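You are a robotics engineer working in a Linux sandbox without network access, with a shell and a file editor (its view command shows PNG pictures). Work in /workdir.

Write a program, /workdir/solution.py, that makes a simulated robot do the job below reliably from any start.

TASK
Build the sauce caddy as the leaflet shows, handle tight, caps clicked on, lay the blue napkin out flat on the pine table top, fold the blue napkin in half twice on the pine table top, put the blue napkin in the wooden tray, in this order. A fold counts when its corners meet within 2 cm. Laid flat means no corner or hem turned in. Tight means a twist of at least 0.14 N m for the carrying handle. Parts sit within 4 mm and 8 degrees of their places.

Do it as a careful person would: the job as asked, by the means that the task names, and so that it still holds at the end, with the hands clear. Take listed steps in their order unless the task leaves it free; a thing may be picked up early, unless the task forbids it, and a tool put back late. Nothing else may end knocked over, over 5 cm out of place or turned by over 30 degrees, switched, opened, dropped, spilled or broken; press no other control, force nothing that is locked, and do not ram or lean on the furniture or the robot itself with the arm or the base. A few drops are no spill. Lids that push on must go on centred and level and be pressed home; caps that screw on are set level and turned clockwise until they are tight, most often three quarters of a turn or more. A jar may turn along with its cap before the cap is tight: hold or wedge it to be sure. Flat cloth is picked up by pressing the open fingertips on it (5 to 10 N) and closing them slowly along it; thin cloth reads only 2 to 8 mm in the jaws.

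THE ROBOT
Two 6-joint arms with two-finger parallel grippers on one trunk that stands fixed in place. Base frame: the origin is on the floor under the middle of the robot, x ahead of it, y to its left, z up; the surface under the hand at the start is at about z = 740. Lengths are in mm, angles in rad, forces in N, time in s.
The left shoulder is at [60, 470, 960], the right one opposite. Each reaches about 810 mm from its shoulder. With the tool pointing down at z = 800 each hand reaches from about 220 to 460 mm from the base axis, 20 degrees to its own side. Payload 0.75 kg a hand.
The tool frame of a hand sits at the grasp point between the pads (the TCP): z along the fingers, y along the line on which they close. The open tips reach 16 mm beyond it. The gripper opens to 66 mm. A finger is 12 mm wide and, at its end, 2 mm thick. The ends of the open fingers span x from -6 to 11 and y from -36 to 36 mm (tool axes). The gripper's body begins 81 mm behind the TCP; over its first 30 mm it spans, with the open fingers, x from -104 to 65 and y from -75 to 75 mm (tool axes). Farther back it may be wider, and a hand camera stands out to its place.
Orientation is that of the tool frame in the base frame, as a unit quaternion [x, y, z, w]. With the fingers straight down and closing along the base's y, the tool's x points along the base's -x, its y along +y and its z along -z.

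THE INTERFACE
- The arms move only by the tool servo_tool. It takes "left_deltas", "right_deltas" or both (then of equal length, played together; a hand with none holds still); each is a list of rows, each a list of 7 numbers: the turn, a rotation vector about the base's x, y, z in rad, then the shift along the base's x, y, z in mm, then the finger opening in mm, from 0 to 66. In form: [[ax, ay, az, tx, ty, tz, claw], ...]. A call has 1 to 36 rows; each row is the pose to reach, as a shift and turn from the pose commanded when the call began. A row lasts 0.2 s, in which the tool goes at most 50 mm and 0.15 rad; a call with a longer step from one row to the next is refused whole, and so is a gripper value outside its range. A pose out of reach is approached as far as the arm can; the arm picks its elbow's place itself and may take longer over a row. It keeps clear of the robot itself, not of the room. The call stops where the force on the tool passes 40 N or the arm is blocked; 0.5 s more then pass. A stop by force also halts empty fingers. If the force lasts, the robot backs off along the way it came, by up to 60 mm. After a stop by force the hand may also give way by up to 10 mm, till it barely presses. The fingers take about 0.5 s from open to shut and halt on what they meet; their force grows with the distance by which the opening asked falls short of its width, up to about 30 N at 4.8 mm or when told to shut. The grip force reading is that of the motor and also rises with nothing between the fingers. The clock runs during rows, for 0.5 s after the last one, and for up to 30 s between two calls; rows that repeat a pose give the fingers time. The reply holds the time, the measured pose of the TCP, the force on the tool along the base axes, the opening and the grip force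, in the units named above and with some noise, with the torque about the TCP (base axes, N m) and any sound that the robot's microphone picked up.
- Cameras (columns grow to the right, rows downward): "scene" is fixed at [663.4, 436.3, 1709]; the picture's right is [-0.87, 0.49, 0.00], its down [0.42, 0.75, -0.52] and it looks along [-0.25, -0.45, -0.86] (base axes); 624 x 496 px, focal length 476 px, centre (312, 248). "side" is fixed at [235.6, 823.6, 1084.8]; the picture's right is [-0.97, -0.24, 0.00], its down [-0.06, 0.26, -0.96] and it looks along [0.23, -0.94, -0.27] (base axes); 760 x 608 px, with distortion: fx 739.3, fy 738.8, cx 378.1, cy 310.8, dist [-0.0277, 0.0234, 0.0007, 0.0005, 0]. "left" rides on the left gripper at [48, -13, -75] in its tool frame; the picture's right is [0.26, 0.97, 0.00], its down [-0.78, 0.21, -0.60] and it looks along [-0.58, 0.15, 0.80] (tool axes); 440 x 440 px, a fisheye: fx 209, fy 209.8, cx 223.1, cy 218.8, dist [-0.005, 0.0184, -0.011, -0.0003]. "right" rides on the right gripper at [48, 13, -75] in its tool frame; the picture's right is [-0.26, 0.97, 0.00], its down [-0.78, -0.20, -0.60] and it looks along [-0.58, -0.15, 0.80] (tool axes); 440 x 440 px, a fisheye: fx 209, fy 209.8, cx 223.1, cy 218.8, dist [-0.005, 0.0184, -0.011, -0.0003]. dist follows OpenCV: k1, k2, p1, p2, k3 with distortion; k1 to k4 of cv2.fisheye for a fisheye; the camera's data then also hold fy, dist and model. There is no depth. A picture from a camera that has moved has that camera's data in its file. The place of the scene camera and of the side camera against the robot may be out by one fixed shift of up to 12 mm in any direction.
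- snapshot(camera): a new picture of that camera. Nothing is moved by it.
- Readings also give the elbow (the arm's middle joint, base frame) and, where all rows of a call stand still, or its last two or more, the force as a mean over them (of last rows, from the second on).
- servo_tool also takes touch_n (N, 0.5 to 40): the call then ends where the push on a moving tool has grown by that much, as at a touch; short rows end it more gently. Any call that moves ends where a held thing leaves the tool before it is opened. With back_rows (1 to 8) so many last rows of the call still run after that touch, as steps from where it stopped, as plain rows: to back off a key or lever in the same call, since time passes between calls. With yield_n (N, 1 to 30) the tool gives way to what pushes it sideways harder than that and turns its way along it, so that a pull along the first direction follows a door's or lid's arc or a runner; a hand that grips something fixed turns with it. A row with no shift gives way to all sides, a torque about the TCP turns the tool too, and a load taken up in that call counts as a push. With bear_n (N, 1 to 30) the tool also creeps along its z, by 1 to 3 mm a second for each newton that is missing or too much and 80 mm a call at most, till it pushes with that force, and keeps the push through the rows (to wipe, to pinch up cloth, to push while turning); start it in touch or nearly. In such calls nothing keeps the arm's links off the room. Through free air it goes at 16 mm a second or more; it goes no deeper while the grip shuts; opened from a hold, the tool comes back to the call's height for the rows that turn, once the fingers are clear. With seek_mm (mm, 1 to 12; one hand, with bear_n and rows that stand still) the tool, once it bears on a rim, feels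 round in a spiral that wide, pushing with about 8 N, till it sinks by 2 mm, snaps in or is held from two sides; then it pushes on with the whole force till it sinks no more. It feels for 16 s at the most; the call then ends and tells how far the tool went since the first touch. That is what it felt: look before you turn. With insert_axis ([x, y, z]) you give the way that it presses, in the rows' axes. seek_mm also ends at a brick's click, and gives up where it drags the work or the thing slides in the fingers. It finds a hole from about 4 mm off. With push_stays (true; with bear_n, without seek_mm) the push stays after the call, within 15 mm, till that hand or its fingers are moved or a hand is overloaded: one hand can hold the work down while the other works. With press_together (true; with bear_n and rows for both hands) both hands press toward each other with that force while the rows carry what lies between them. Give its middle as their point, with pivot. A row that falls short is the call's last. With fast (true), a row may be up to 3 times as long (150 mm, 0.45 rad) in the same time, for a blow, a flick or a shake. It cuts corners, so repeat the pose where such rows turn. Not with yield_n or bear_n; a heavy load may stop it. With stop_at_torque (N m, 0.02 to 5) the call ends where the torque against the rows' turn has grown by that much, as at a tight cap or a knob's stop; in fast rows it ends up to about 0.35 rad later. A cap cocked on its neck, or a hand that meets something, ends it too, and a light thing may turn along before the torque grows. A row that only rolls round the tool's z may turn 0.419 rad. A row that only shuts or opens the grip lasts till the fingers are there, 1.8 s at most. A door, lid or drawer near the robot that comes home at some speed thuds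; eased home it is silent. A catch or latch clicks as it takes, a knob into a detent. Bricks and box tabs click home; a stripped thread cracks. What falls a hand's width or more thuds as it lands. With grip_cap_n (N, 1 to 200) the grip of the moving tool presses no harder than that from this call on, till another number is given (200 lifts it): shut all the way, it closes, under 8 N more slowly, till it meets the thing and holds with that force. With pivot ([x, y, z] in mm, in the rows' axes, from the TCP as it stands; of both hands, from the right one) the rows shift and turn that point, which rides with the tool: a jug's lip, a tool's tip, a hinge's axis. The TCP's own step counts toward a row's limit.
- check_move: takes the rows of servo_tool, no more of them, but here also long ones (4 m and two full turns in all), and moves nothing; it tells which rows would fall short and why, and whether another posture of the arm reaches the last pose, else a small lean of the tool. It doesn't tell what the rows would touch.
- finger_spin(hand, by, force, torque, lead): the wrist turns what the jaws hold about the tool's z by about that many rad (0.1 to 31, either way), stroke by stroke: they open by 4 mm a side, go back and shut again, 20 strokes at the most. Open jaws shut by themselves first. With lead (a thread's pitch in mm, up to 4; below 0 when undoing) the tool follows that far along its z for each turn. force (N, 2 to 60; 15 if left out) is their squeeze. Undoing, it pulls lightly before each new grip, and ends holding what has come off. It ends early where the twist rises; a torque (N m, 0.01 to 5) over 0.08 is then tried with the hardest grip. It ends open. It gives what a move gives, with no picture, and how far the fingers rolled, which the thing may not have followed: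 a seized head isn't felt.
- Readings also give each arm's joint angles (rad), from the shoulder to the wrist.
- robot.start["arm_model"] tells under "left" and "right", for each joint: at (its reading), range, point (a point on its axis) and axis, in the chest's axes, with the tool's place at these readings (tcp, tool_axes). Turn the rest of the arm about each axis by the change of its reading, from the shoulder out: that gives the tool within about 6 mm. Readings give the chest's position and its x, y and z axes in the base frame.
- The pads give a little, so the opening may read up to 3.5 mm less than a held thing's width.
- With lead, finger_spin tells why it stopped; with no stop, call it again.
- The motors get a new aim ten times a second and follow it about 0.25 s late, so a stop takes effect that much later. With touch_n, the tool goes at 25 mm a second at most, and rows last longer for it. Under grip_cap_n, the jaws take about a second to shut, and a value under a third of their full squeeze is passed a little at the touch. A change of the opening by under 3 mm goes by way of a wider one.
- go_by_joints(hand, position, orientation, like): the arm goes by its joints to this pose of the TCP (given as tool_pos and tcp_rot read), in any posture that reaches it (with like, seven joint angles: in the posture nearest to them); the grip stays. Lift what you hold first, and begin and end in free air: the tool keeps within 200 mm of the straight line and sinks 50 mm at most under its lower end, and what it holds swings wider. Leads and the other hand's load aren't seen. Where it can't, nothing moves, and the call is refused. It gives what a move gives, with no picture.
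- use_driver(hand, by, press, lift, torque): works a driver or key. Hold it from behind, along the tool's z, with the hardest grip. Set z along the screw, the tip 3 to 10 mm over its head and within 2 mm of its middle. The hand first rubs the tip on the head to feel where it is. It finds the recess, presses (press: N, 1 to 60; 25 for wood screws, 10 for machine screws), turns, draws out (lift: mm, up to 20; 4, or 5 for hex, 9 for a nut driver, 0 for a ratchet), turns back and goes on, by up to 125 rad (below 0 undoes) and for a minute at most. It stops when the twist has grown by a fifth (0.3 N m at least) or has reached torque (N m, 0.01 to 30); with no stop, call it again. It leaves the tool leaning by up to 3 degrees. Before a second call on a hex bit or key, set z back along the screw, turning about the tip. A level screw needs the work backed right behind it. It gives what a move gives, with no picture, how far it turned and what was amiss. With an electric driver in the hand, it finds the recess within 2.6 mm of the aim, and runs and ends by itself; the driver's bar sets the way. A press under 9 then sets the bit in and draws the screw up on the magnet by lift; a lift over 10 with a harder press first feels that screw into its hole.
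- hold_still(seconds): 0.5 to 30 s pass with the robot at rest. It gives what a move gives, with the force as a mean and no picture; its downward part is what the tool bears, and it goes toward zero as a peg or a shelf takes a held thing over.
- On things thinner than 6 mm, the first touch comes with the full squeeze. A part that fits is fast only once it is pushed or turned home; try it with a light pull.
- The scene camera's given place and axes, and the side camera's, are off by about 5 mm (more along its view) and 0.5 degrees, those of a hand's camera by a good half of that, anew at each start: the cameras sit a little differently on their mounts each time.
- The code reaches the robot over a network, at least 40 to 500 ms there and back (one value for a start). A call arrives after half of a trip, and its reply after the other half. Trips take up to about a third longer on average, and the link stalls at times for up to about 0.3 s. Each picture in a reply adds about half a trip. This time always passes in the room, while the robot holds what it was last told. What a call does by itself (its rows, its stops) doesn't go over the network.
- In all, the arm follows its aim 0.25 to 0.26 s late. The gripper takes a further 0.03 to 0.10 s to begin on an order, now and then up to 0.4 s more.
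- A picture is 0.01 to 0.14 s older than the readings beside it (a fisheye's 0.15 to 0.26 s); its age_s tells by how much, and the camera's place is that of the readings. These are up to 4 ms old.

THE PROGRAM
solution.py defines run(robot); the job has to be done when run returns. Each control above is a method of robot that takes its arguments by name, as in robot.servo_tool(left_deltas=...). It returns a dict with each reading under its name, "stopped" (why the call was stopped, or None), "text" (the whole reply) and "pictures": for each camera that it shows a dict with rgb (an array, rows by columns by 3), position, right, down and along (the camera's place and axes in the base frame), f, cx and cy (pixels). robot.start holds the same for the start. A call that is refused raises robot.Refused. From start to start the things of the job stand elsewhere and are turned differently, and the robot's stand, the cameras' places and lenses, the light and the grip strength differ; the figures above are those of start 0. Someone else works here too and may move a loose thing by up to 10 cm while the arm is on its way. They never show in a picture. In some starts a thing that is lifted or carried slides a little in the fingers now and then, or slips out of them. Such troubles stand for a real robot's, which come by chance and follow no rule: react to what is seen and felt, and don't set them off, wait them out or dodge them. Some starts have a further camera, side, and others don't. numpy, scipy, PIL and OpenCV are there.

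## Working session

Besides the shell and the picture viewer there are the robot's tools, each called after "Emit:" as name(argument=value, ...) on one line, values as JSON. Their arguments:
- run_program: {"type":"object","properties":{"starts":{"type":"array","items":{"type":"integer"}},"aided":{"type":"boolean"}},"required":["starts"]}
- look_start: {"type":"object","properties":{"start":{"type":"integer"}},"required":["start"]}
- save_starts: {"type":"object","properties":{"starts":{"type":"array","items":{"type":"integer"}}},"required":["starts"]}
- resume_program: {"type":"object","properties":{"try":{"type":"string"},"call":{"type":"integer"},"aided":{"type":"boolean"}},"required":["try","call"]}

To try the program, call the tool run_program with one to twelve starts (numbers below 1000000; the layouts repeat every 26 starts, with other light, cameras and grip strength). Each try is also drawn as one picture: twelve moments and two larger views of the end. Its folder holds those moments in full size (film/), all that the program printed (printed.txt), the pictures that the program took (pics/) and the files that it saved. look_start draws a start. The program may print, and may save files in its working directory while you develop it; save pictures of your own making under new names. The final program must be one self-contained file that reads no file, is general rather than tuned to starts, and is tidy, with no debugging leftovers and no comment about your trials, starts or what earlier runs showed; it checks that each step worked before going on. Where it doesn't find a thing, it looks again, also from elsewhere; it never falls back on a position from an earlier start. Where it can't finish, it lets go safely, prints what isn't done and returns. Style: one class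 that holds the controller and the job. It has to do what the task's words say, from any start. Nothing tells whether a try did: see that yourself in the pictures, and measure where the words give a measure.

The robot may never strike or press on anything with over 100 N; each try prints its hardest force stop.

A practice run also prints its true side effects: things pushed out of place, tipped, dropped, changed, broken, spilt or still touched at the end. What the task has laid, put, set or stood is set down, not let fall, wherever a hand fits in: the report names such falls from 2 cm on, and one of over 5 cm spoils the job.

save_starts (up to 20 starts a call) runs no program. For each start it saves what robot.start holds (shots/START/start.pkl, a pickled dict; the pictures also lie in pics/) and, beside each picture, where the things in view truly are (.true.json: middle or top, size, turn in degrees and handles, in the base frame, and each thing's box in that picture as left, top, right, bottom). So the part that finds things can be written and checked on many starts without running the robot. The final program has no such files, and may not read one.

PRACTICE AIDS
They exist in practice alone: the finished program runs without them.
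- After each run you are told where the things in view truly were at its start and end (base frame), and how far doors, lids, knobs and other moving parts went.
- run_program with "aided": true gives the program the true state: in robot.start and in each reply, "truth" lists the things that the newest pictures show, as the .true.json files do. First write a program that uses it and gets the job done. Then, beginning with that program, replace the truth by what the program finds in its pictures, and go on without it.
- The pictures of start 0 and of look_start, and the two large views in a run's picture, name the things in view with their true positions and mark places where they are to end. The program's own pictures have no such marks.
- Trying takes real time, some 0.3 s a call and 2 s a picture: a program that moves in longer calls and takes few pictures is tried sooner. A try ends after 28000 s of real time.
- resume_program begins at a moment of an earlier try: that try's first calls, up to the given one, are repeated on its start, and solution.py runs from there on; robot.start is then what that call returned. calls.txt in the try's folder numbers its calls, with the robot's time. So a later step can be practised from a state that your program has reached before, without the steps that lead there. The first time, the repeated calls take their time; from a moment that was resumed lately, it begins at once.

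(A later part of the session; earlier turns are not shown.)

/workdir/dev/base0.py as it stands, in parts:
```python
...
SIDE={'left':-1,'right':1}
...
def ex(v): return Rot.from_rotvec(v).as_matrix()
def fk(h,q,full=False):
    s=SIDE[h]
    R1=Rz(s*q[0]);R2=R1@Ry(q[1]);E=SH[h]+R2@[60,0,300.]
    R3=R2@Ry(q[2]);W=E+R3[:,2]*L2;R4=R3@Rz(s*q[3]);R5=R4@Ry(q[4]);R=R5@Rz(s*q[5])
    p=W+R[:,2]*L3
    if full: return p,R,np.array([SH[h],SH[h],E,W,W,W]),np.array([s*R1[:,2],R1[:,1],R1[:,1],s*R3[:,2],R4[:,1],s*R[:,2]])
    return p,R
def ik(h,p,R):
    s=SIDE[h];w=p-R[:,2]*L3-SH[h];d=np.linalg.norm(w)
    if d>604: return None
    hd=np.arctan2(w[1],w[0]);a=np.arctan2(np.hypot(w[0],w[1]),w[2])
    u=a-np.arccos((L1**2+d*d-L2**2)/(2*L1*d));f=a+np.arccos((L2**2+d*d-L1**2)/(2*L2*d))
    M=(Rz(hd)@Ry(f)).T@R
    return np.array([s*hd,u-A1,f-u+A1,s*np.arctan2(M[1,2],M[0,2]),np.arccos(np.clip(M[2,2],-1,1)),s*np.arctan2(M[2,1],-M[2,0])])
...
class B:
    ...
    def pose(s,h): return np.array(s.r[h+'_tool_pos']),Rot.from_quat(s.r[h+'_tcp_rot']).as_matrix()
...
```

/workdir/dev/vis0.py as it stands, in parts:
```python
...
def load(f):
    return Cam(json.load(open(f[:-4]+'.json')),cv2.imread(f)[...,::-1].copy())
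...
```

View /workdir/v/a.png

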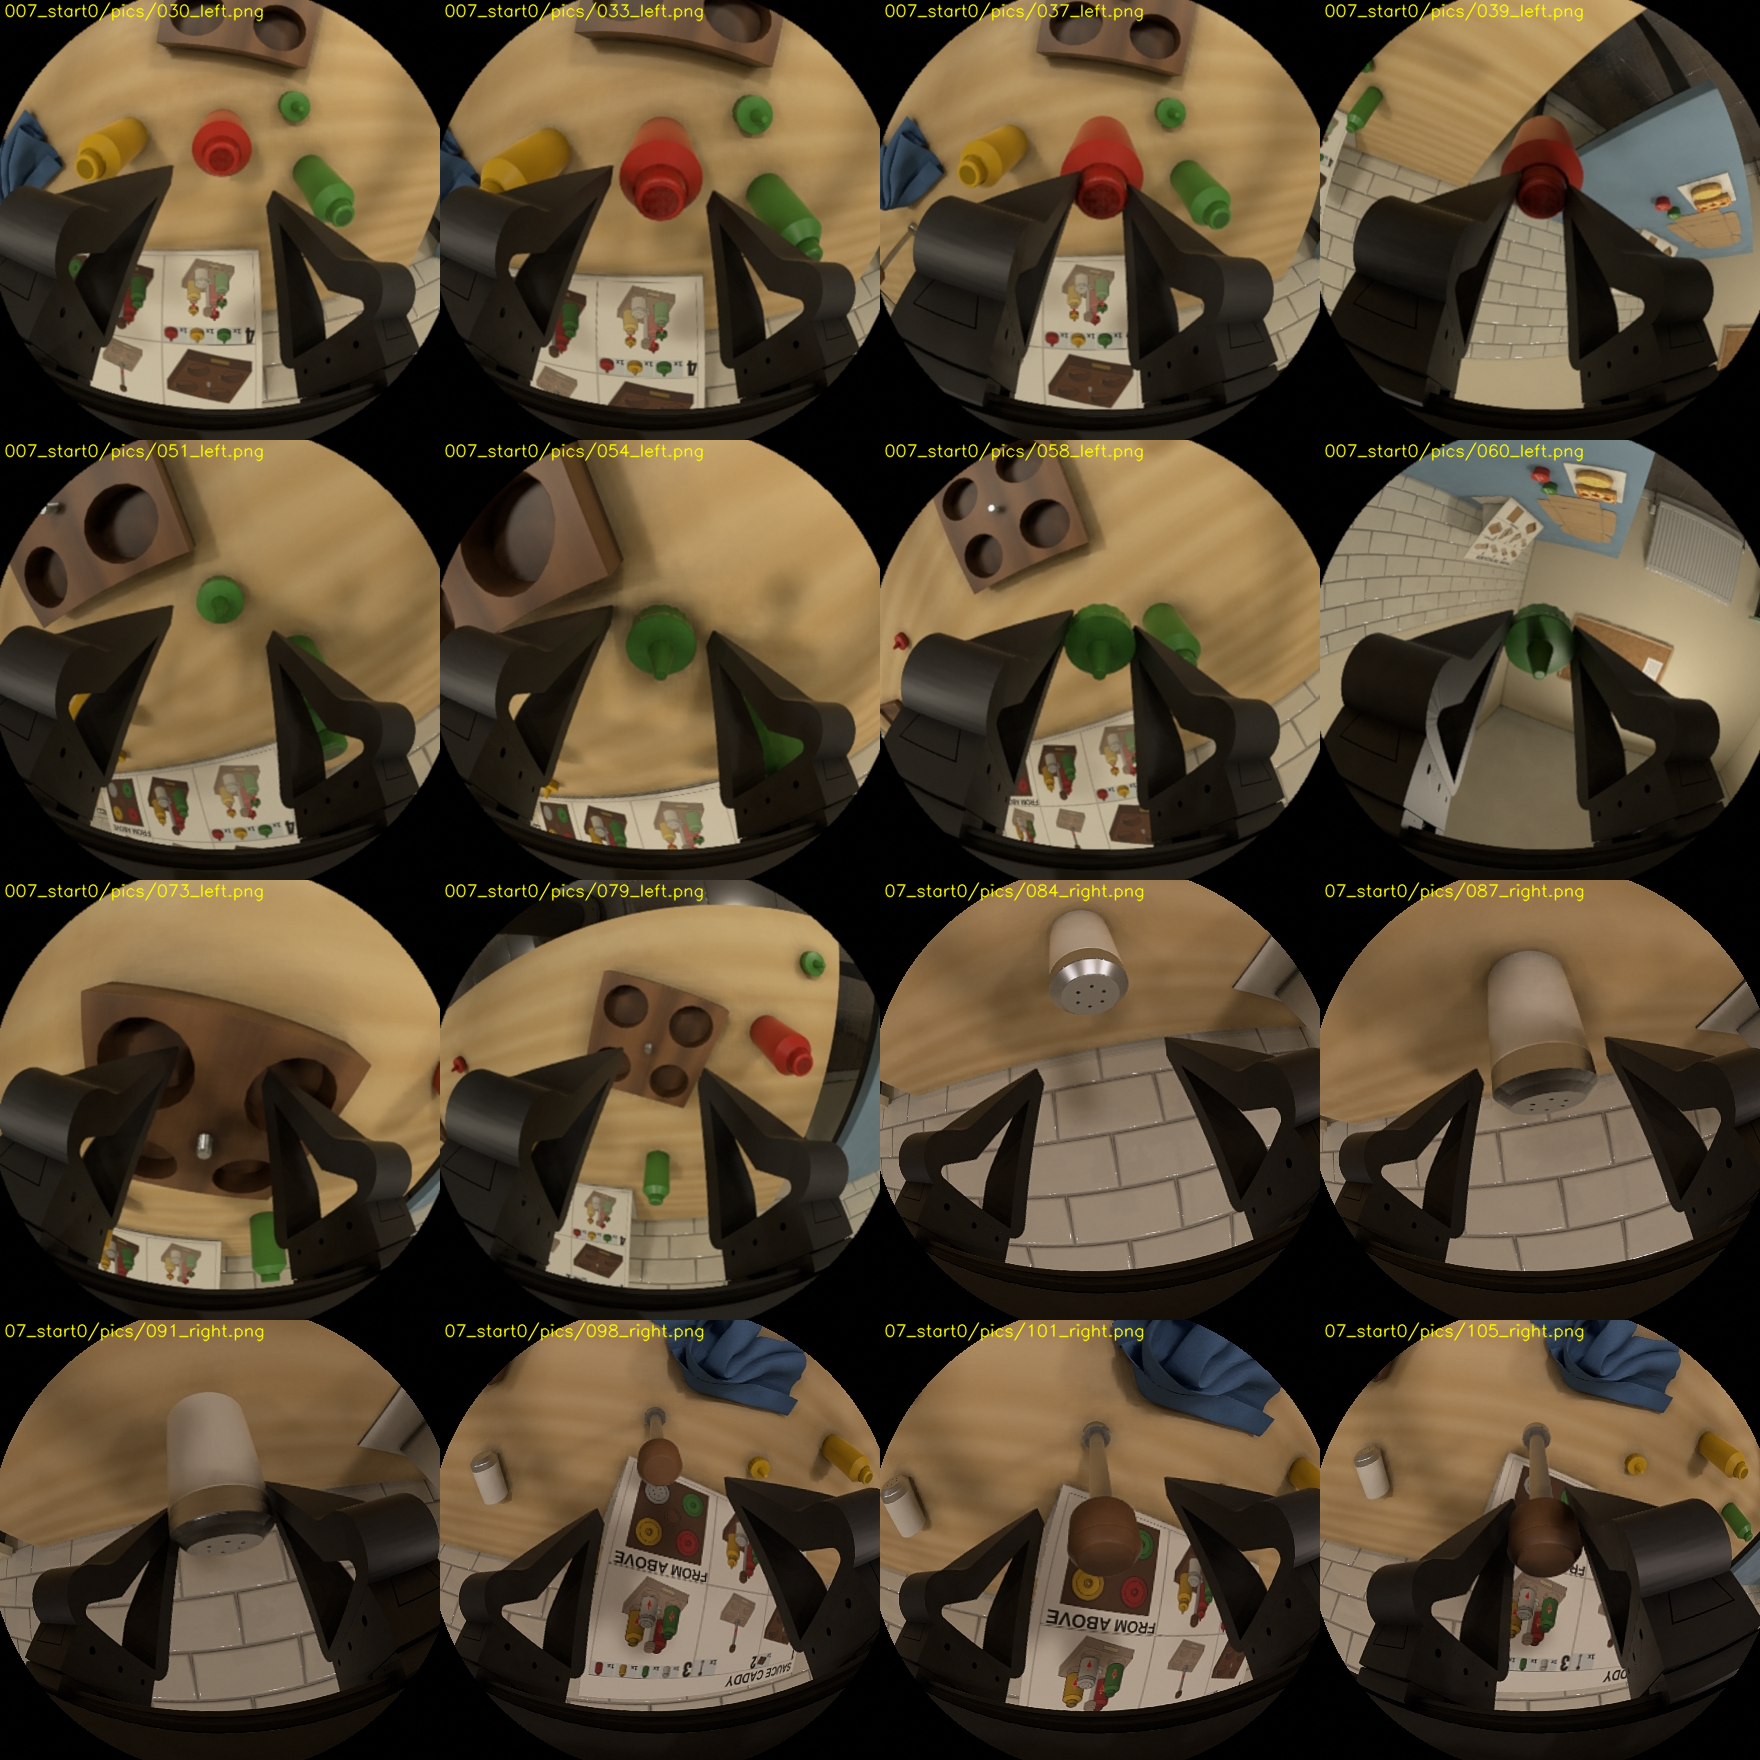

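View /workdir/v/b.png

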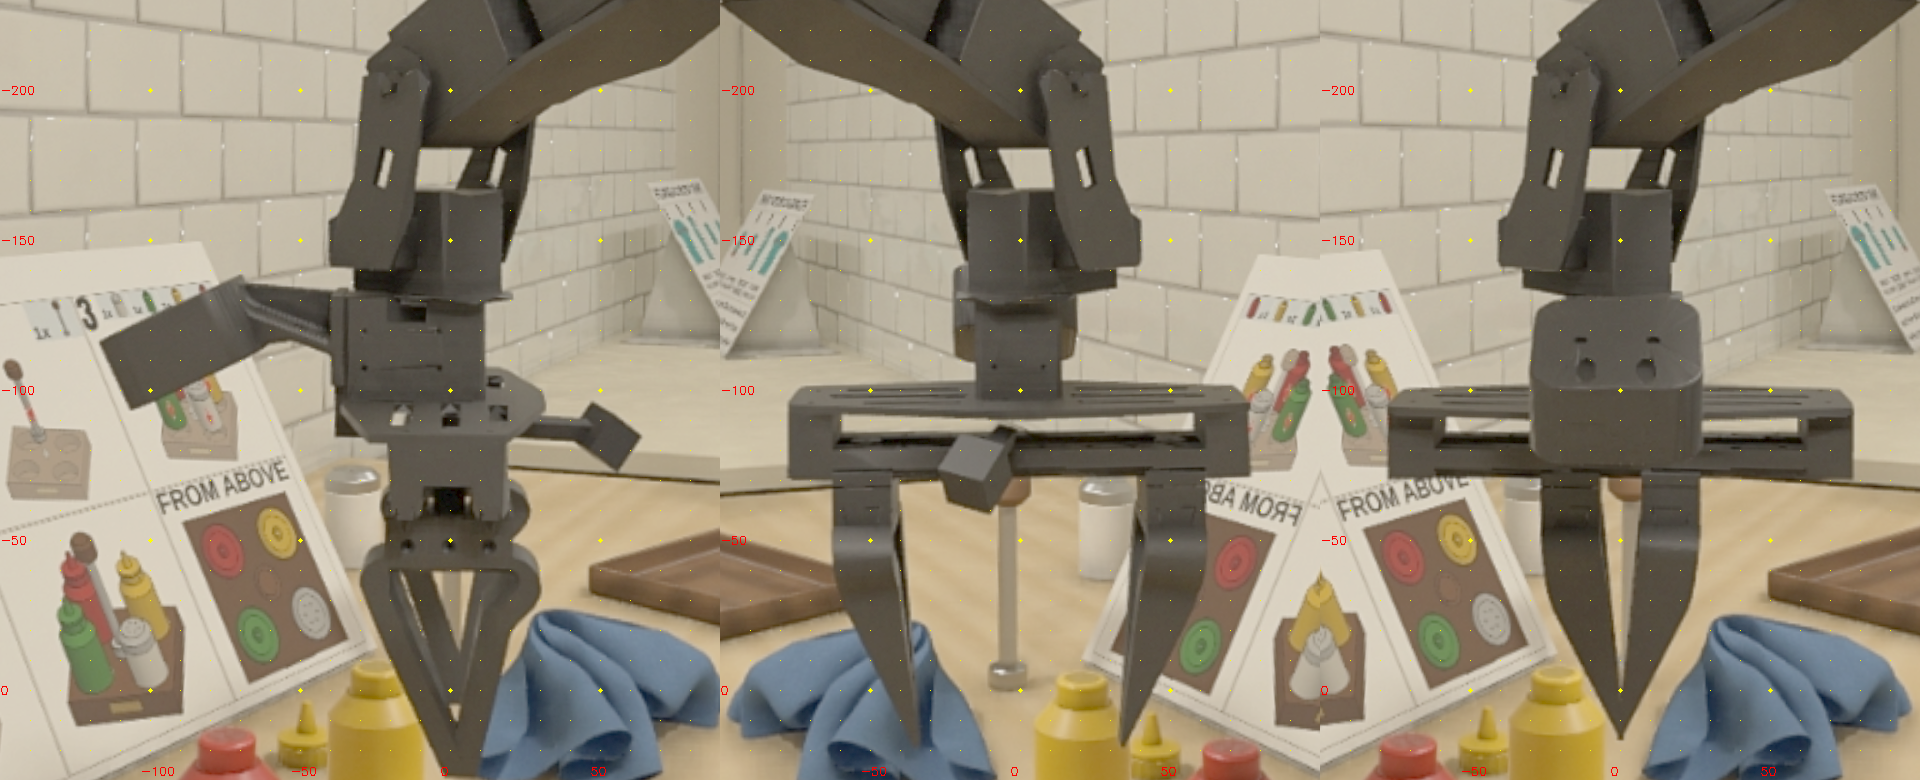

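```bash
cd /workdir/dev; cat > fr.py <<'E'
from base0 import *
np.set_printoptions(precision=2,suppress=True,linewidth=200)
for s in (0,5):
  log=pickle.load(open(f'../runs/004_start{s}/log.pkl','rb'))
  for h in SIDE:
    b=B.__new__(B);b.r=log[0][3];p,R=b.pose(h);qp=b.q(h);D=[]
    for n,name,k,r in log[1:]:
        b.r=r
        if name=='servo_tool' and h+'_deltas' in k:
            rows=np.array(k[h+'_deltas']);d=rows[-1];d0=rows[max(0,len(rows)-4)]
            qb=ik(h,p+d0[3:6],ex(d0[:3])@R)
            p=p+d[3:6];R=ex(d[:3])@R;qc=ik(h,p,R);q=ik(h,*b.pose(h))
            if qc is None or q is None or qb is None:continue
            P,_,pts,ax=fk(h,q,True);tau=ax@r[h+'_moment']+np.cross(ax,P-pts)@r.get(h+'_mean force',r[h+'_ft_force'])/1000
            D.append((q,q-qp,qc-q,tau,qc-qb));qp=q
    q,dq,e,tau,dl=map(np.array,zip(*D))
    if s==0 and h=='left':
        for i in range(16):print(q[i,1:3],np.degrees(dq[i]).round(0),np.degrees(e[i]),tau[i])
    print(s,h)
    for j in range(6):
        m=dl[:,j]>.004;n=dl[:,j]<-.004
        if m.sum() and n.sum():print(j,'+',np.degrees(np.percentile(e[m,j],[15,50,85])),'-',np.degrees(np.percentile(e[n,j],[15,50,85])),'k',np.polyfit(e[:,j],tau[:,j],1))
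E
python3 fr.py
```

```text
[-0.38  1.98] [-55. -38.  35.   1.   1. -55.] [ 0.94 -0.56  0.91 -0.67 -0.62  0.95] [-0.33  0.17 -0.21 -0.3  -0.41 -0.02]
[0.16 1.73] [  9.  31. -15.  -0. -17. -15.] [ 0.86  0.15  0.43 -1.31 -1.44  1.14] [ 0.    0.22  1.   -0.02  0.66  0.01]
[0.67 0.76] [ 34.  29. -56.   0.  27. -66.] [ 0.13 -1.9   3.41 -0.69 -3.63  0.07] [ 0.08  0.68  1.35  0.05  1.03 -0.01]
[0.71 0.82] [ 8.  2.  4. -2. -6. 34.] [ 0.3  -1.14  1.94 -1.18 -2.38  0.34] [-0.21  0.3   1.   -0.03  0.89  0.02]
[0.11 1.59] [-44. -34.  44.   1.  -9.  -1.] [ 0.52 -1.64  1.14 -1.1  -1.55  0.69] [-0.04  0.45 -0.   -0.03 -0.33 -0.04]
[-0.19  2.01] [  3. -17.  24.  -2.  -7.  81.] [ 0.37 -0.13  0.87 -0.58 -0.82  0.49] [-0.02  0.04 -0.89 -0.03 -0.58 -0.02]
[-0.11  1.88] [ 28.   4.  -8.   3.   3. -86.] [ 1.09 -0.26  0.72 -1.16 -1.59  0.81] [ 0.15  0.28  1.01  0.03  0.4  -0.03]
[0.39 1.39] [-20.  29. -28.  -1.  -1. -15.] [ 0.25 -1.06  1.6  -1.14 -2.33  0.18] [0.05 0.23 1.05 0.1  0.63 0.01]
[-0.25  2.  ] [  3. -37.  35.  -1.   1.  18.] [ 0.88 -0.77  1.34 -1.23 -1.75  1.21] [-0.01 -0.17 -0.92 -0.09 -0.57 -0.04]
[-0.15  1.96] [20.  5. -2.  0. -3.  3.] [ 0.65 -0.28  0.61 -1.13 -1.92  0.94] [-0.04  0.19  1.01 -0.05  0.64 -0.01]
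[-0.37  2.32] [ -6. -12.  21.  -0. -52.  49.] [ 0.75  0.12  0.44 -3.92 -1.06  4.19] [-0.11 -0.04 -0.88 -0.05 -0.42 -0.02]
[-0.06  2.03] [-15.  18. -17.   2.  43. -77.] [ 0.66 -0.31  0.92 -1.   -2.35  0.57] [-0.07  0.21  1.03  0.02  0.49  0.03]
[0.51 1.06] [ 27.  32. -55.  -1.  23. -36.] [ 0.1  -1.85  3.02 -0.13 -3.53 -0.16] [-0.15  0.45  1.19 -0.02  0.78  0.02]
[0.33 1.52] [ -1. -10.  26.  -2. -14.  87.] [ 0.41 -1.34  0.99 -1.18 -1.53  0.95] [-0.07 -0.11 -1.28  0.01 -0.82  0.01]
[0.51 1.1 ] [-21.  10. -24.  -1.  13.  99.] [-0.45  0.35 -0.5   0.49 -0.01 -0.05] [0.   0.5  1.42 0.03 0.93 0.  ]
[0.28 1.56] [  11.  -13.   26.    3.  -12. -131.] [ 0.63 -1.93  1.98 -1.08 -2.23  0.54] [-0.03 -0.03 -1.05  0.06 -0.74  0.03]
0 left
0 + [0.1  0.4  0.75] - [0.03 0.3  0.58] k [ 0.51 -0.03]
1 + [-1.75  0.22  0.57] - [-1.4  -0.55 -0.08] k [-5.8   0.15]
2 + [0.12 0.54 1.14] - [-1.09  0.48  2.58] k [4.1  0.11]
3 + [-1.82 -1.2  -0.64] - [-1.17 -1.01 -0.73] k [0.21 0.  ]
4 + [-3.53 -0.85  0.26] - [-1.82 -0.82 -0.12] k [-8.78 -0.07]
5 + [0.33 0.52 1.1 ] - [0.06 0.56 1.15] k [-0.34  0.01]
0 right
0 + [-0.01  0.32  0.65] - [-0.6  -0.06  0.41] k [-0.12  0.01]
1 + [-0.48  0.15  0.44] - [-1.15 -0.8  -0.3 ] k [1.98 0.2 ]
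2 + [0.21 0.71 0.98] - [-0.7  -0.06  0.98] k [-30.35   0.37]
3 + [-1.67 -0.52  0.36] - [-1.09 -0.88 -0.42] k [0.31 0.01]
4 + [-0.96 -0.18  0.46] - [-1.11 -0.77 -0.12] k [13.06  0.24]
5 + [-0.55  0.21  0.82] - [-0.2   0.41  1.2 ] k [-0.01 -0.  ]
5 left
0 + [0.15 0.46 0.83] - [-0.13  0.02  0.33] k [ 1.79 -0.01]
1 + [-0.85  0.1   0.62] - [-1.27 -0.53 -0.16] k [-3.02  0.16]
2 + [0.37 0.6  1.04] - [-1.02 -0.16  1.14] k [-4.23  0.19]
3 + [-0.94 -0.55 -0.25] - [-1.22 -0.96 -0.57] k [-0.44 -0.01]
4 + [-2.   -0.64  0.19] - [-1.35 -0.59 -0.31] k [-8.35 -0.01]
5 + [0.2  0.61 1.24] - [0.07 0.35 0.64] k [-0.04 -0.  ]
5 right
0 + [0.34 0.51 0.8 ] - [-0.05  0.33  0.84] k [-3.63  0.  ]
1 + [-0.04  0.47  0.88] - [-0.95 -0.42  0.11] k [4.6 0.2]
2 + [0.24 0.36 0.91] - [-1.06 -0.4   0.48] k [-38.4    0.33]
3 + [-1.66 -0.84 -0.19] - [-2.5  -1.21 -0.88] k [0.45 0.  ]
4 + [-1.44 -0.5   0.16] - [-1.97 -1.08 -0.41] k [16.85  0.36]
5 + [-0.07  0.87  1.9 ] - [0.24 0.67 1.46] k [0.08 0.  ]
```

```bash
cd /workdir && ls && ls dev runs v | head -100 && wc -l dev/*.py && cat dev/base0.py
```

```text
dev
pics
runs
shots
solution.py
start0
v
dev:
__pycache__
base0.py
base1.py
cal1.pkl
cal1.py
cal2.py
cal3.py
cal4.py
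cal5.py
cal6.py
fr.py
mont.py
t.py
tr.py
vis0.py
vis1.py
vis2.py

runs:
003_start0
004_start0
004_start26
004_start5
004_start52
005_start0
006_start0
007_start0

v:
a.png
b.png
c.png
d.png
   48 dev/base0.py
   14 dev/base1.py
   23 dev/cal1.py
   15 dev/cal2.py
    8 dev/cal3.py
   22 dev/cal4.py
   38 dev/cal5.py
   14 dev/cal6.py
   22 dev/fr.py
   16 dev/mont.py
   18 dev/t.py
    7 dev/tr.py
   56 dev/vis0.py
   25 dev/vis1.py
   89 dev/vis2.py
  415 total
import numpy as np, pickle, cv2, time
from scipy.spatial.transform import Rotation as Rot
SIDE={'left':-1,'right':1}
SH={'left':np.array([60,470,960.]),'right':np.array([60,-470,960.])}
L1,A1,L2,L3=305.94,0.19740,300.,199.7
def Rz(a): c,s=np.cos(a),np.sin(a); return np.array([[c,-s,0],[s,c,0],[0,0,1.]])
def Ry(a): c,s=np.cos(a),np.sin(a); return np.array([[c,0,s],[0,1,0],[-s,0,c]])
def Rx(a): c,s=np.cos(a),np.sin(a); return np.array([[1.,0,0],[0,c,-s],[0,s,c]])
def rv(R): return Rot.from_matrix(R).as_rotvec()
def ex(v): return Rot.from_rotvec(v).as_matrix()
def fk(h,q,full=False):
    s=SIDE[h]
    R1=Rz(s*q[0]);R2=R1@Ry(q[1]);E=SH[h]+R2@[60,0,300.]
    R3=R2@Ry(q[2]);W=E+R3[:,2]*L2;R4=R3@Rz(s*q[3]);R5=R4@Ry(q[4]);R=R5@Rz(s*q[5])
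    p=W+R[:,2]*L3
    if full: return p,R,np.array([SH[h],SH[h],E,W,W,W]),np.array([s*R1[:,2],R1[:,1],R1[:,1],s*R3[:,2],R4[:,1],s*R[:,2]])
    return p,R
def ik(h,p,R):
    s=SIDE[h];w=p-R[:,2]*L3-SH[h];d=np.linalg.norm(w)
    if d>604: return None
    hd=np.arctan2(w[1],w[0]);a=np.arctan2(np.hypot(w[0],w[1]),w[2])
    u=a-np.arccos((L1**2+d*d-L2**2)/(2*L1*d));f=a+np.arccos((L2**2+d*d-L1**2)/(2*L2*d))
    M=(Rz(hd)@Ry(f)).T@R
    return np.array([s*hd,u-A1,f-u+A1,s*np.arctan2(M[1,2],M[0,2]),np.arccos(np.clip(M[2,2],-1,1)),s*np.arctan2(M[2,1],-M[2,0])])
def tool(head,tilt=0,lean=0): return Rz(head)@Ry(np.pi-tilt)@Rx(lean)
class B:
    def __init__(s,robot):
        s.rb=robot;s.r=dict(robot.start);s.n=0;s.log=[(0,'start',{},{k:v for k,v in s.r.items() if k!='pictures'})]
        s.gap={h:66 if s.r[h+'_finger_gap']>60 else 0 for h in SIDE}
    def call(s,name,**k):
        r=getattr(s.rb,name)(**k);s.n+=1
        s.r.update(r);s.log.append((s.n,name,k,{a:v for a,v in s.r.items() if a!='pictures'}))
        pass
        return r
    def save(s): pickle.dump(s.log,open('log.pkl','wb'))
    def pose(s,h): return np.array(s.r[h+'_tool_pos']),Rot.from_quat(s.r[h+'_tcp_rot']).as_matrix()
    def q(s,h): return np.delete(s.r[h+'_joint angles'],2)
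    def snap(s,c): return s.call('snapshot',camera=c)['pictures'][c]
    def move(s,h,p,R=None,gap=None,step=35,turn=.12,**k):
        p0,R0=s.pose(h);R=R0 if R is None else R
        return s.rel(h,np.array(p)-p0,rv(R@R0.T),gap,step,turn,**k)
    def rel(s,h,d,w=(0,0,0),gap=None,step=35,turn=.12,hold=0,**k):
        d=np.array(d,float);w=np.array(w,float)
        if gap is not None:s.gap[h]=gap
        n=int(max(1,np.ceil(np.linalg.norm(d)/step),np.ceil(np.linalg.norm(w)/turn)))
        return s.call('servo_tool',**{h+'_deltas':[[*map(float,w*min(i,n)/n),*map(float,d*min(i,n)/n),s.gap[h]] for i in range(1,n+1+hold)]},**k)
    def truth(s,name):
        return next((t for t in s.r['truth'] if t['name']==name),None)
```

```bash
cd /workdir && cat dev/vis0.py dev/vis1.py dev/vis2.py dev/tr.py dev/mont.py
```

```text
import numpy as np, cv2, json, pickle, glob
from base0 import *
from mont import mont
class Cam:
    def __init__(s,d,rgb=None):
        s.d=d;s.p=np.array(d['position'],float);R=np.array([d['right'],d['down'],d['along']],float).T
        u,_,v=np.linalg.svd(R);s.R=u@v
        s.f=np.array([d['f'],d.get('fy',d['f'])]);s.c=np.array([d['cx'],d['cy']]);s.k=np.array(d.get('dist',[0]*5),float);s.fish=d.get('model')=='fisheye'
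        s.rgb=d.get('rgb') if rgb is None else rgb
    def proj(s,P):
        X=(np.asarray(P,float)-s.p)@s.R;k=s.k
        if s.fish:
            r=np.hypot(X[...,0],X[...,1])+1e-9;t=np.arctan2(r,X[...,2]);t2=np.minimum(t*t,1.7)
            u=X[...,:2]*(t*(1+t2*(k[0]+t2*(k[1]+t2*(k[2]+t2*k[3]))))/r)[...,None]
        else:
            u=X[...,:2]/np.maximum(X[...,2:],1);x,y=u[...,0],u[...,1];r2=np.minimum(x*x+y*y,1)
            g=1+r2*(k[0]+r2*(k[1]+r2*k[4]))
            u=np.stack([x*g+2*k[2]*x*y+k[3]*(r2+2*x*x),y*g+k[2]*(r2+2*y*y)+2*k[3]*x*y],-1)
        return u*s.f+s.c
    def ray(s,uv):
        u=(np.asarray(uv,float)-s.c)/s.f;k=s.k
        if s.fish:
            r=np.hypot(u[...,0],u[...,1])+1e-9;t=r.copy()
            for _ in range(5):t2=np.minimum(t*t,1.7);t=r/(1+t2*(k[0]+t2*(k[1]+t2*(k[2]+t2*k[3]))))
            d=np.concatenate([u*(np.sin(t)/r)[...,None],np.cos(t)[...,None]],-1)
        else:
            v=u.copy()
            for _ in range(5):
                x,y=v[...,0],v[...,1];r2=x*x+y*y;g=1+r2*(k[0]+r2*(k[1]+r2*k[4]))
                v=(u-np.stack([2*k[2]*x*y+k[3]*(r2+2*x*x),k[2]*(r2+2*y*y)+2*k[3]*x*y],-1))/g[...,None]
            d=np.concatenate([v,np.ones_like(v[...,:1])],-1);d/=np.linalg.norm(d,axis=-1,keepdims=True)
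        return d@s.R.T
    def hit(s,uv,z):
        d=s.ray(uv);return s.p+d*((z-s.p[2])/d[...,2])[...,None]
def load(f):
    return Cam(json.load(open(f[:-4]+'.json')),cv2.imread(f)[...,::-1].copy())
PROF={'bottle':[(21.5,0),(22.5,2),(22.5,72),(12,83),(12,95)],'cap':[(16,0),(16,13),(5,15),(2.5,32)],'shaker':[(22.5,0),(22.5,68),(17,76)],'handle':[(11,0),(11,10),(6,10),(6,114),(15,120),(15,136),(10,142)]}
def ring(r,z,n=48):
    a=np.arange(n)*2*np.pi/n;return np.c_[r*np.cos(a),r*np.sin(a),np.full(n,z)]
def seg(a,b,n=20): return np.linspace(a,b,n)
def sq(h,z,n=20):
    c=np.array([[h,h,z],[-h,h,z],[-h,-h,z],[h,-h,z]],float);return np.vstack([seg(c[i],c[(i+1)%4],n) for i in range(4)])
def wire(T):
    L=[]
    for t in T:
        n=t['name'];k=n.split()[-1]
        if 'centre' in t and 'foot_top_z' in t:o=np.array([*t['centre'][:2],t['foot_top_z'][0]]);R=Rz(np.radians(t['yaw']))
        if k in PROF: L+=[ring(*p)+o for p in PROF[k]]
        if k=='caddy': L+=[x@R.T+o for x in [sq(68,0),sq(68,28),ring(4,40)]+[ring(24,28)+[a,b,0] for a in(-34,34) for b in(-34,34)]]
        if n=='wooden tray': L+=[x@R.T+o for x in [sq(110,0),sq(110,22)]]
        if n=='pine table top': L+=[sq(1,0,100)*[340,690,0]+t['top']]
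    return L
def draw(c,L,sc=2,col=(0,255,255)):
    im=cv2.resize(c.rgb[...,::-1],None,fx=sc,fy=sc,interpolation=cv2.INTER_CUBIC)
    for l in L: cv2.polylines(im,[(((c.proj(l)+.5)*sc-.5)*8).clip(-1e5,1e5).astype(np.int32)],True,col,1,cv2.LINE_AA,3)
    return im
from vis0 import *
def ramp(x,a,b): return np.clip((x-a)/(b-a),0,1)
def sample(im,uv):
    uv=np.asarray(uv,np.float32);sh=uv.shape[:-1];u=uv.reshape(-1,sh[-1],2) if uv.ndim>2 else uv.reshape(-1,1,2)
    o=cv2.remap(im,u[...,0].copy(),u[...,1].copy(),cv2.INTER_LINEAR,borderValue=0)
    return o.reshape(*sh,*im.shape[2:])
def classes(c):
    rgb=c.rgb.astype(np.float32);sm=cv2.GaussianBlur(rgb,(0,0),.7)+4
    R,G,B=sm[...,0],sm[...,1],sm[...,2]
    a,b=np.log(R/G),np.log(B/G)
    m=(a>.05)&(a<.55)&(b<-.3)&(b>-.85)&(G>70)
    t=np.median(sm[m],0) if m.sum()>500 else np.array([190,148,92.])
    a=a-np.log(t[0]/t[1]);b=b-np.log(t[2]/t[1]);l=np.log(G/t[1]);lr=np.log(R/t[0])
    c.t=t;c.a,c.b,c.l=a,b,l;c.sm=sm
    M=dict(red=ramp(a,.42,.6),green=ramp(a,-.3,-.5)*ramp(b,.35,.15),
      yellow=ramp(b,-.3,-.55)*ramp(a,-.2,-.1)*ramp(a,.35,.25),
      blue=ramp(b-a,.8,1.05)*ramp(b,.4,.55),
      brown=ramp(a+.35*b,.04,.09)*ramp(a,-.1,-.04)*ramp(a,.6,.48)*ramp(l,-.15,-.35),
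      white=ramp(b,.14,.26)*ramp(b-a,1,.8)*ramp(l,-1.0,-.75)*ramp(a,.05,-.03),
      dark=ramp(lr,-.85,-1.15)*ramp(a,.04,-.02)*ramp(a,-.5,-.4)*ramp(b-a,1.,.85),
      pine=ramp(np.abs(a),.14,.08)*ramp(np.abs(b+.03),.28,.18)*ramp(l,-.9,-.7))
    c.M={k:v.astype(np.float32) for k,v in M.items()}
    return c
COL=dict(red=(0,0,255),green=(0,255,0),yellow=(0,255,255),blue=(255,0,0),brown=(0,70,140),white=(255,255,255),dark=(120,0,120),pine=(90,110,110))
def paint(c): return np.clip(sum(c.M[k][...,None]*np.array(v) for k,v in COL.items()),0,255).astype(np.uint8)
from vis1 import *
PROF.update({'bottle':[(20.5,0),(22.5,2),(22.5,72),(12,83),(12,93.5),(10.5,95)],'cap':[(16,0),(16,12),(5,15),(2.3,32)],'shaker':[(20.5,0),(22.5,2),(22.5,69),(17,74.5),(8,76)],'handle':[(12,0),(12,12),(6,13),(6,114),(10,114),(15,120),(15,136),(10,142)]})
CAD=dict(half=68,top=28,off=36,r=23.4)
def lathe(prof,e,n=40):
    pr=np.array([(0,prof[0][1]),*prof,(0,prof[-1][1])],float);d=np.diff(pr,axis=0);ln=np.hypot(*d.T);nr,nz=d[:,1]/ln,-d[:,0]/ln
    rho,az=np.hypot(e[0],e[1])+1e-6,np.arctan2(e[1],e[0]);ph=(np.arange(n)+.5)*2*np.pi/n
    F=nr[:,None]*(rho*np.cos(ph)-pr[:-1,:1])+(nz*(e[2]-pr[:-1,1]))[:,None]
    rows=[]
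    for i in range(1,len(pr)-1):
        if d[i-1,0]*d[i,1]-d[i-1,1]*d[i,0]>0:
            k=max(1,int(18/pr[i,0]))
            rows+=[(*pr[i],a,0,0,1,nr[i-1]+nr[i],nz[i-1]+nz[i]) for a in ph[::k][(F[i-1]*F[i])[::k]<0]]
        if abs(nr[i])>1e-6:
            c=(pr[i,0]-nz[i]*(e[2]-pr[i,1])/nr[i])/rho
            if abs(c)<1:
                m=int(ln[i]/3)
                rows+=[(*(pr[i]+d[i]*(j+.5)/m),sg*np.arccos(c),*d[i]/ln[i],0,nr[i],nz[i]) for j in range(m) for sg in(-1,1)]
    r,z,a,tr,tz,ta,mr,mz=np.array(rows).T;c,s=np.cos(a+az),np.sin(a+az)
    P=np.c_[r*c,r*s,z];T=np.c_[tr*c-ta*s,tr*s+ta*c,tz];N=np.cross(T,P-e);N/=np.linalg.norm(N,axis=1)[:,None]
    N*=np.sign((N*np.c_[mr*c,mr*s,mz]).sum(1))[:,None]
    V=P+N*.8-e;V/=np.linalg.norm(V,axis=1)[:,None]
    X=(P+N*.8)[:,None]+V[:,None]*np.linspace(-1.1,1.1,111)[:,None]*pr[-1,1]
    pp=pr[1:-1]
    ok=~(np.hypot(X[...,0],X[...,1])<np.interp(X[...,2],pp[:,1]+1e-6*np.arange(len(pp)),pp[:,0],left=0,right=0)).any(1)
    return P[ok],T[ok],N[ok]
def box(hx,hy,top,e,step=5,skip=3):
    P,T,N=[],[],[]
    for k in range(4):
        n=Rz(k*np.pi/2)[:,0];t=Rz(k*np.pi/2)[:,1];a,b=(hx,hy) if k%2==0 else (hy,hx)
        u=np.arange(-b+skip,b-skip+.1,step)
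        P.append(n*a+u[:,None]*t+[0,0,0 if e@n>a else top]);T.append(np.tile(t,(len(u),1)));N.append(np.tile(n,(len(u),1)))
    return np.vstack(P),np.vstack(T),np.vstack(N)
def wells():
    u=ring(1,0,32);o=CAD['off']
    return np.vstack([u*CAD['r']+[a,b,CAD['top']] for a in(-o,o) for b in(-o,o)]),np.tile(np.cross([0,0,1],u),(4,1)),np.tile(u,(4,1))
def contours(c,T):
    out=[]
    for t in T:
        n=t['name'];k=n.split()[-1]
        if 'foot_top_z' in t:o=np.array([*t['centre'][:2],t['foot_top_z'][0]]);R=Rz(np.radians(t['yaw']))
        elif n=='pine table top':o=np.array(t['top']);R=np.eye(3)
        else: continue
        e=(c.p-o)@R;L=[]
        if k in PROF:L=[(lathe(PROF[k],e),n.split()[0] if k in('cap','bottle') else None,k)]
        if k=='caddy':L=[(box(CAD['half'],CAD['half'],CAD['top'],e),'brown',k),(wells(),'hole','well')]
        if n=='wooden tray':L=[(box(110,110,22,e,8,12),'brown','tray')]
        if n=='pine table top':
            P,Tn,N=box(350,700,0,e,12);m=N[:,0]<.5;L=[((P[m],Tn[m],N[m]),'pine','table')]
        out+=[(P@R.T+o,Tn@R.T,N@R.T,cl,k) for (P,Tn,N),cl,k in L]
    return out
def edges(c,P,T,N,cl,rng):
    uv=c.proj(P);t=c.proj(P+T*.2)-uv;n=np.c_[t[:,1],-t[:,0]];n/=np.linalg.norm(n,axis=1)[:,None]+1e-9
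    n*=np.sign(((c.proj(P+N*.2)-uv)*n).sum(1))[:,None]
    s=np.arange(-rng-2.5,rng+2.6,.5);X=uv[:,None]+n[:,None]*s[:,None]
    C=sample(c.sm,X);free=sample(c.free,X)
    g=np.linalg.norm(C[:,6:-4]-C[:,4:-6],axis=2);lum=C.sum(2);sc=g/(lum[:,5:-5]/3+20)
    g2=np.linalg.norm(C[:,10:]-C[:,:-10],axis=2)
    if cl=='hole': sc=sc*(lum[:,7:-3]>lum[:,3:-7])
    elif cl: M=sample(c.M[cl],X);sc=np.sqrt(sc)*.4*np.clip(M[:,:-10]-M[:,10:],0,1)
    s=s[5:-5];sc=sc*np.exp(-.5*(s/rng)**2)
    pk=np.zeros_like(g,bool);pk[:,2:-2]=(g[:,2:-2]>=g[:,1:-3])&(g[:,2:-2]>=g[:,3:-1])
    sc=sc*pk;i=sc.argmax(1).clip(2,len(s)-3);j=np.arange(len(P))
    a,b,d=g[j,i-2],g[j,i],g[j,i+2];off=s[i]+np.clip(.5*(a-d)/np.minimum(a-2*b+d,-1e-3),-.5,.5)
    ok=(sc[j,i]>.04)&(free[j,i+1]>.99)&(free[j,i+9]>.99)&(free[:,len(s)//2+5]>.99)&((P-c.p)@c.R[:,2]>10)
    return P[ok],(uv+n*off[:,None])[ok],n[ok]
def fitcam(c,T,rngs=(14,10,6,4,2.5,2),use=('bottle','cap','caddy','well','tray','table')):
    p0,R0=c.p.copy(),c.R.copy();x=np.zeros(6);sig=np.array([.06]*3+[12]*3)
    def put(x): c.R=ex(x[:3])@R0;c.p=p0+x[3:]
    for rg in rngs:
        E=[(*edges(c,*k[:4],rg),k[4]) for k in contours(c,T) if k[4] in use]
        P,U,N=[np.vstack([e[i] for e in E]) for i in range(3)];K=np.concatenate([[e[3]]*len(e[0]) for e in E])
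        def res(x): put(x);return ((c.proj(P)-U)*N).sum(1)
        for it in range(5):
            r=res(x);J=np.array([(res(x+np.eye(6)[i]*sig[i]*1e-3)-r)/(sig[i]*1e-3) for i in range(6)]).T
            w=1/(1+(r/(rg*(.25 if it else .6)))**2)/(rg*.4)**2
            H=J.T@(J*w[:,None])+np.diag(sig**-2.);x=x-np.linalg.solve(H,J.T@(w*r)+x/sig**2)
        r=res(x)
    c.E=(P,U,N,K,r)
    return x,np.linalg.inv(H),r
def drawc(c,T,sc=2):
    im=draw(c,[],sc)
    for k in contours(c,T):
        for u in c.proj(k[0]):
            if np.abs(u).max()<2000:cv2.circle(im,tuple((((u+.5)*sc-.5)*8).astype(int).tolist()),7,(255,255,0),-1,cv2.LINE_AA,3)
    return im
def fmask(run,h):
    fs=sorted(glob.glob(f'{run}/pics/*{h}.png'))[1:37]
    m=np.percentile([cv2.imread(f)[...,2] for f in fs],90,axis=0)>105
    return cv2.erode(m.astype(np.uint8),np.ones((3,3),np.uint8)).astype(np.float32)
import json,glob,pickle,numpy as np
def truth(s):
    T={}
    for f in glob.glob(f'/workdir/shots/{s}/pics/*.true.json'):
        for t in json.load(open(f))['things']: T[t['name']]=t
    return T
def start(s): return pickle.load(open(f'/workdir/shots/{s}/start.pkl','rb'))
import sys,cv2,numpy as np
def mont(ims,cols,scale=1.0,labels=None):
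    ims=[cv2.resize(i,None,fx=scale,fy=scale,interpolation=cv2.INTER_CUBIC if scale>1 else cv2.INTER_AREA) for i in ims]
    h=max(i.shape[0] for i in ims);w=max(i.shape[1] for i in ims)
    rows=(len(ims)+cols-1)//cols
    o=np.zeros((rows*h,cols*w,3),np.uint8)
    for k,i in enumerate(ims):
        if i.ndim==2:i=cv2.cvtColor(i,cv2.COLOR_GRAY2BGR)
        i=np.ascontiguousarray(i)
        if labels: cv2.putText(i,str(labels[k]),(4,16),0,0.55,(0,255,255),1,cv2.LINE_AA)
        o[k//cols*h:k//cols*h+i.shape[0],k%cols*w:k%cols*w+i.shape[1]]=i
    return o
if __name__=='__main__':
    out,cols,scale=sys.argv[1],int(sys.argv[2]),float(sys.argv[3])
    f=sys.argv[4:]
    cv2.imwrite(out,mont([cv2.imread(x) for x in f],cols,scale,[x[-28:] for x in f]))
```

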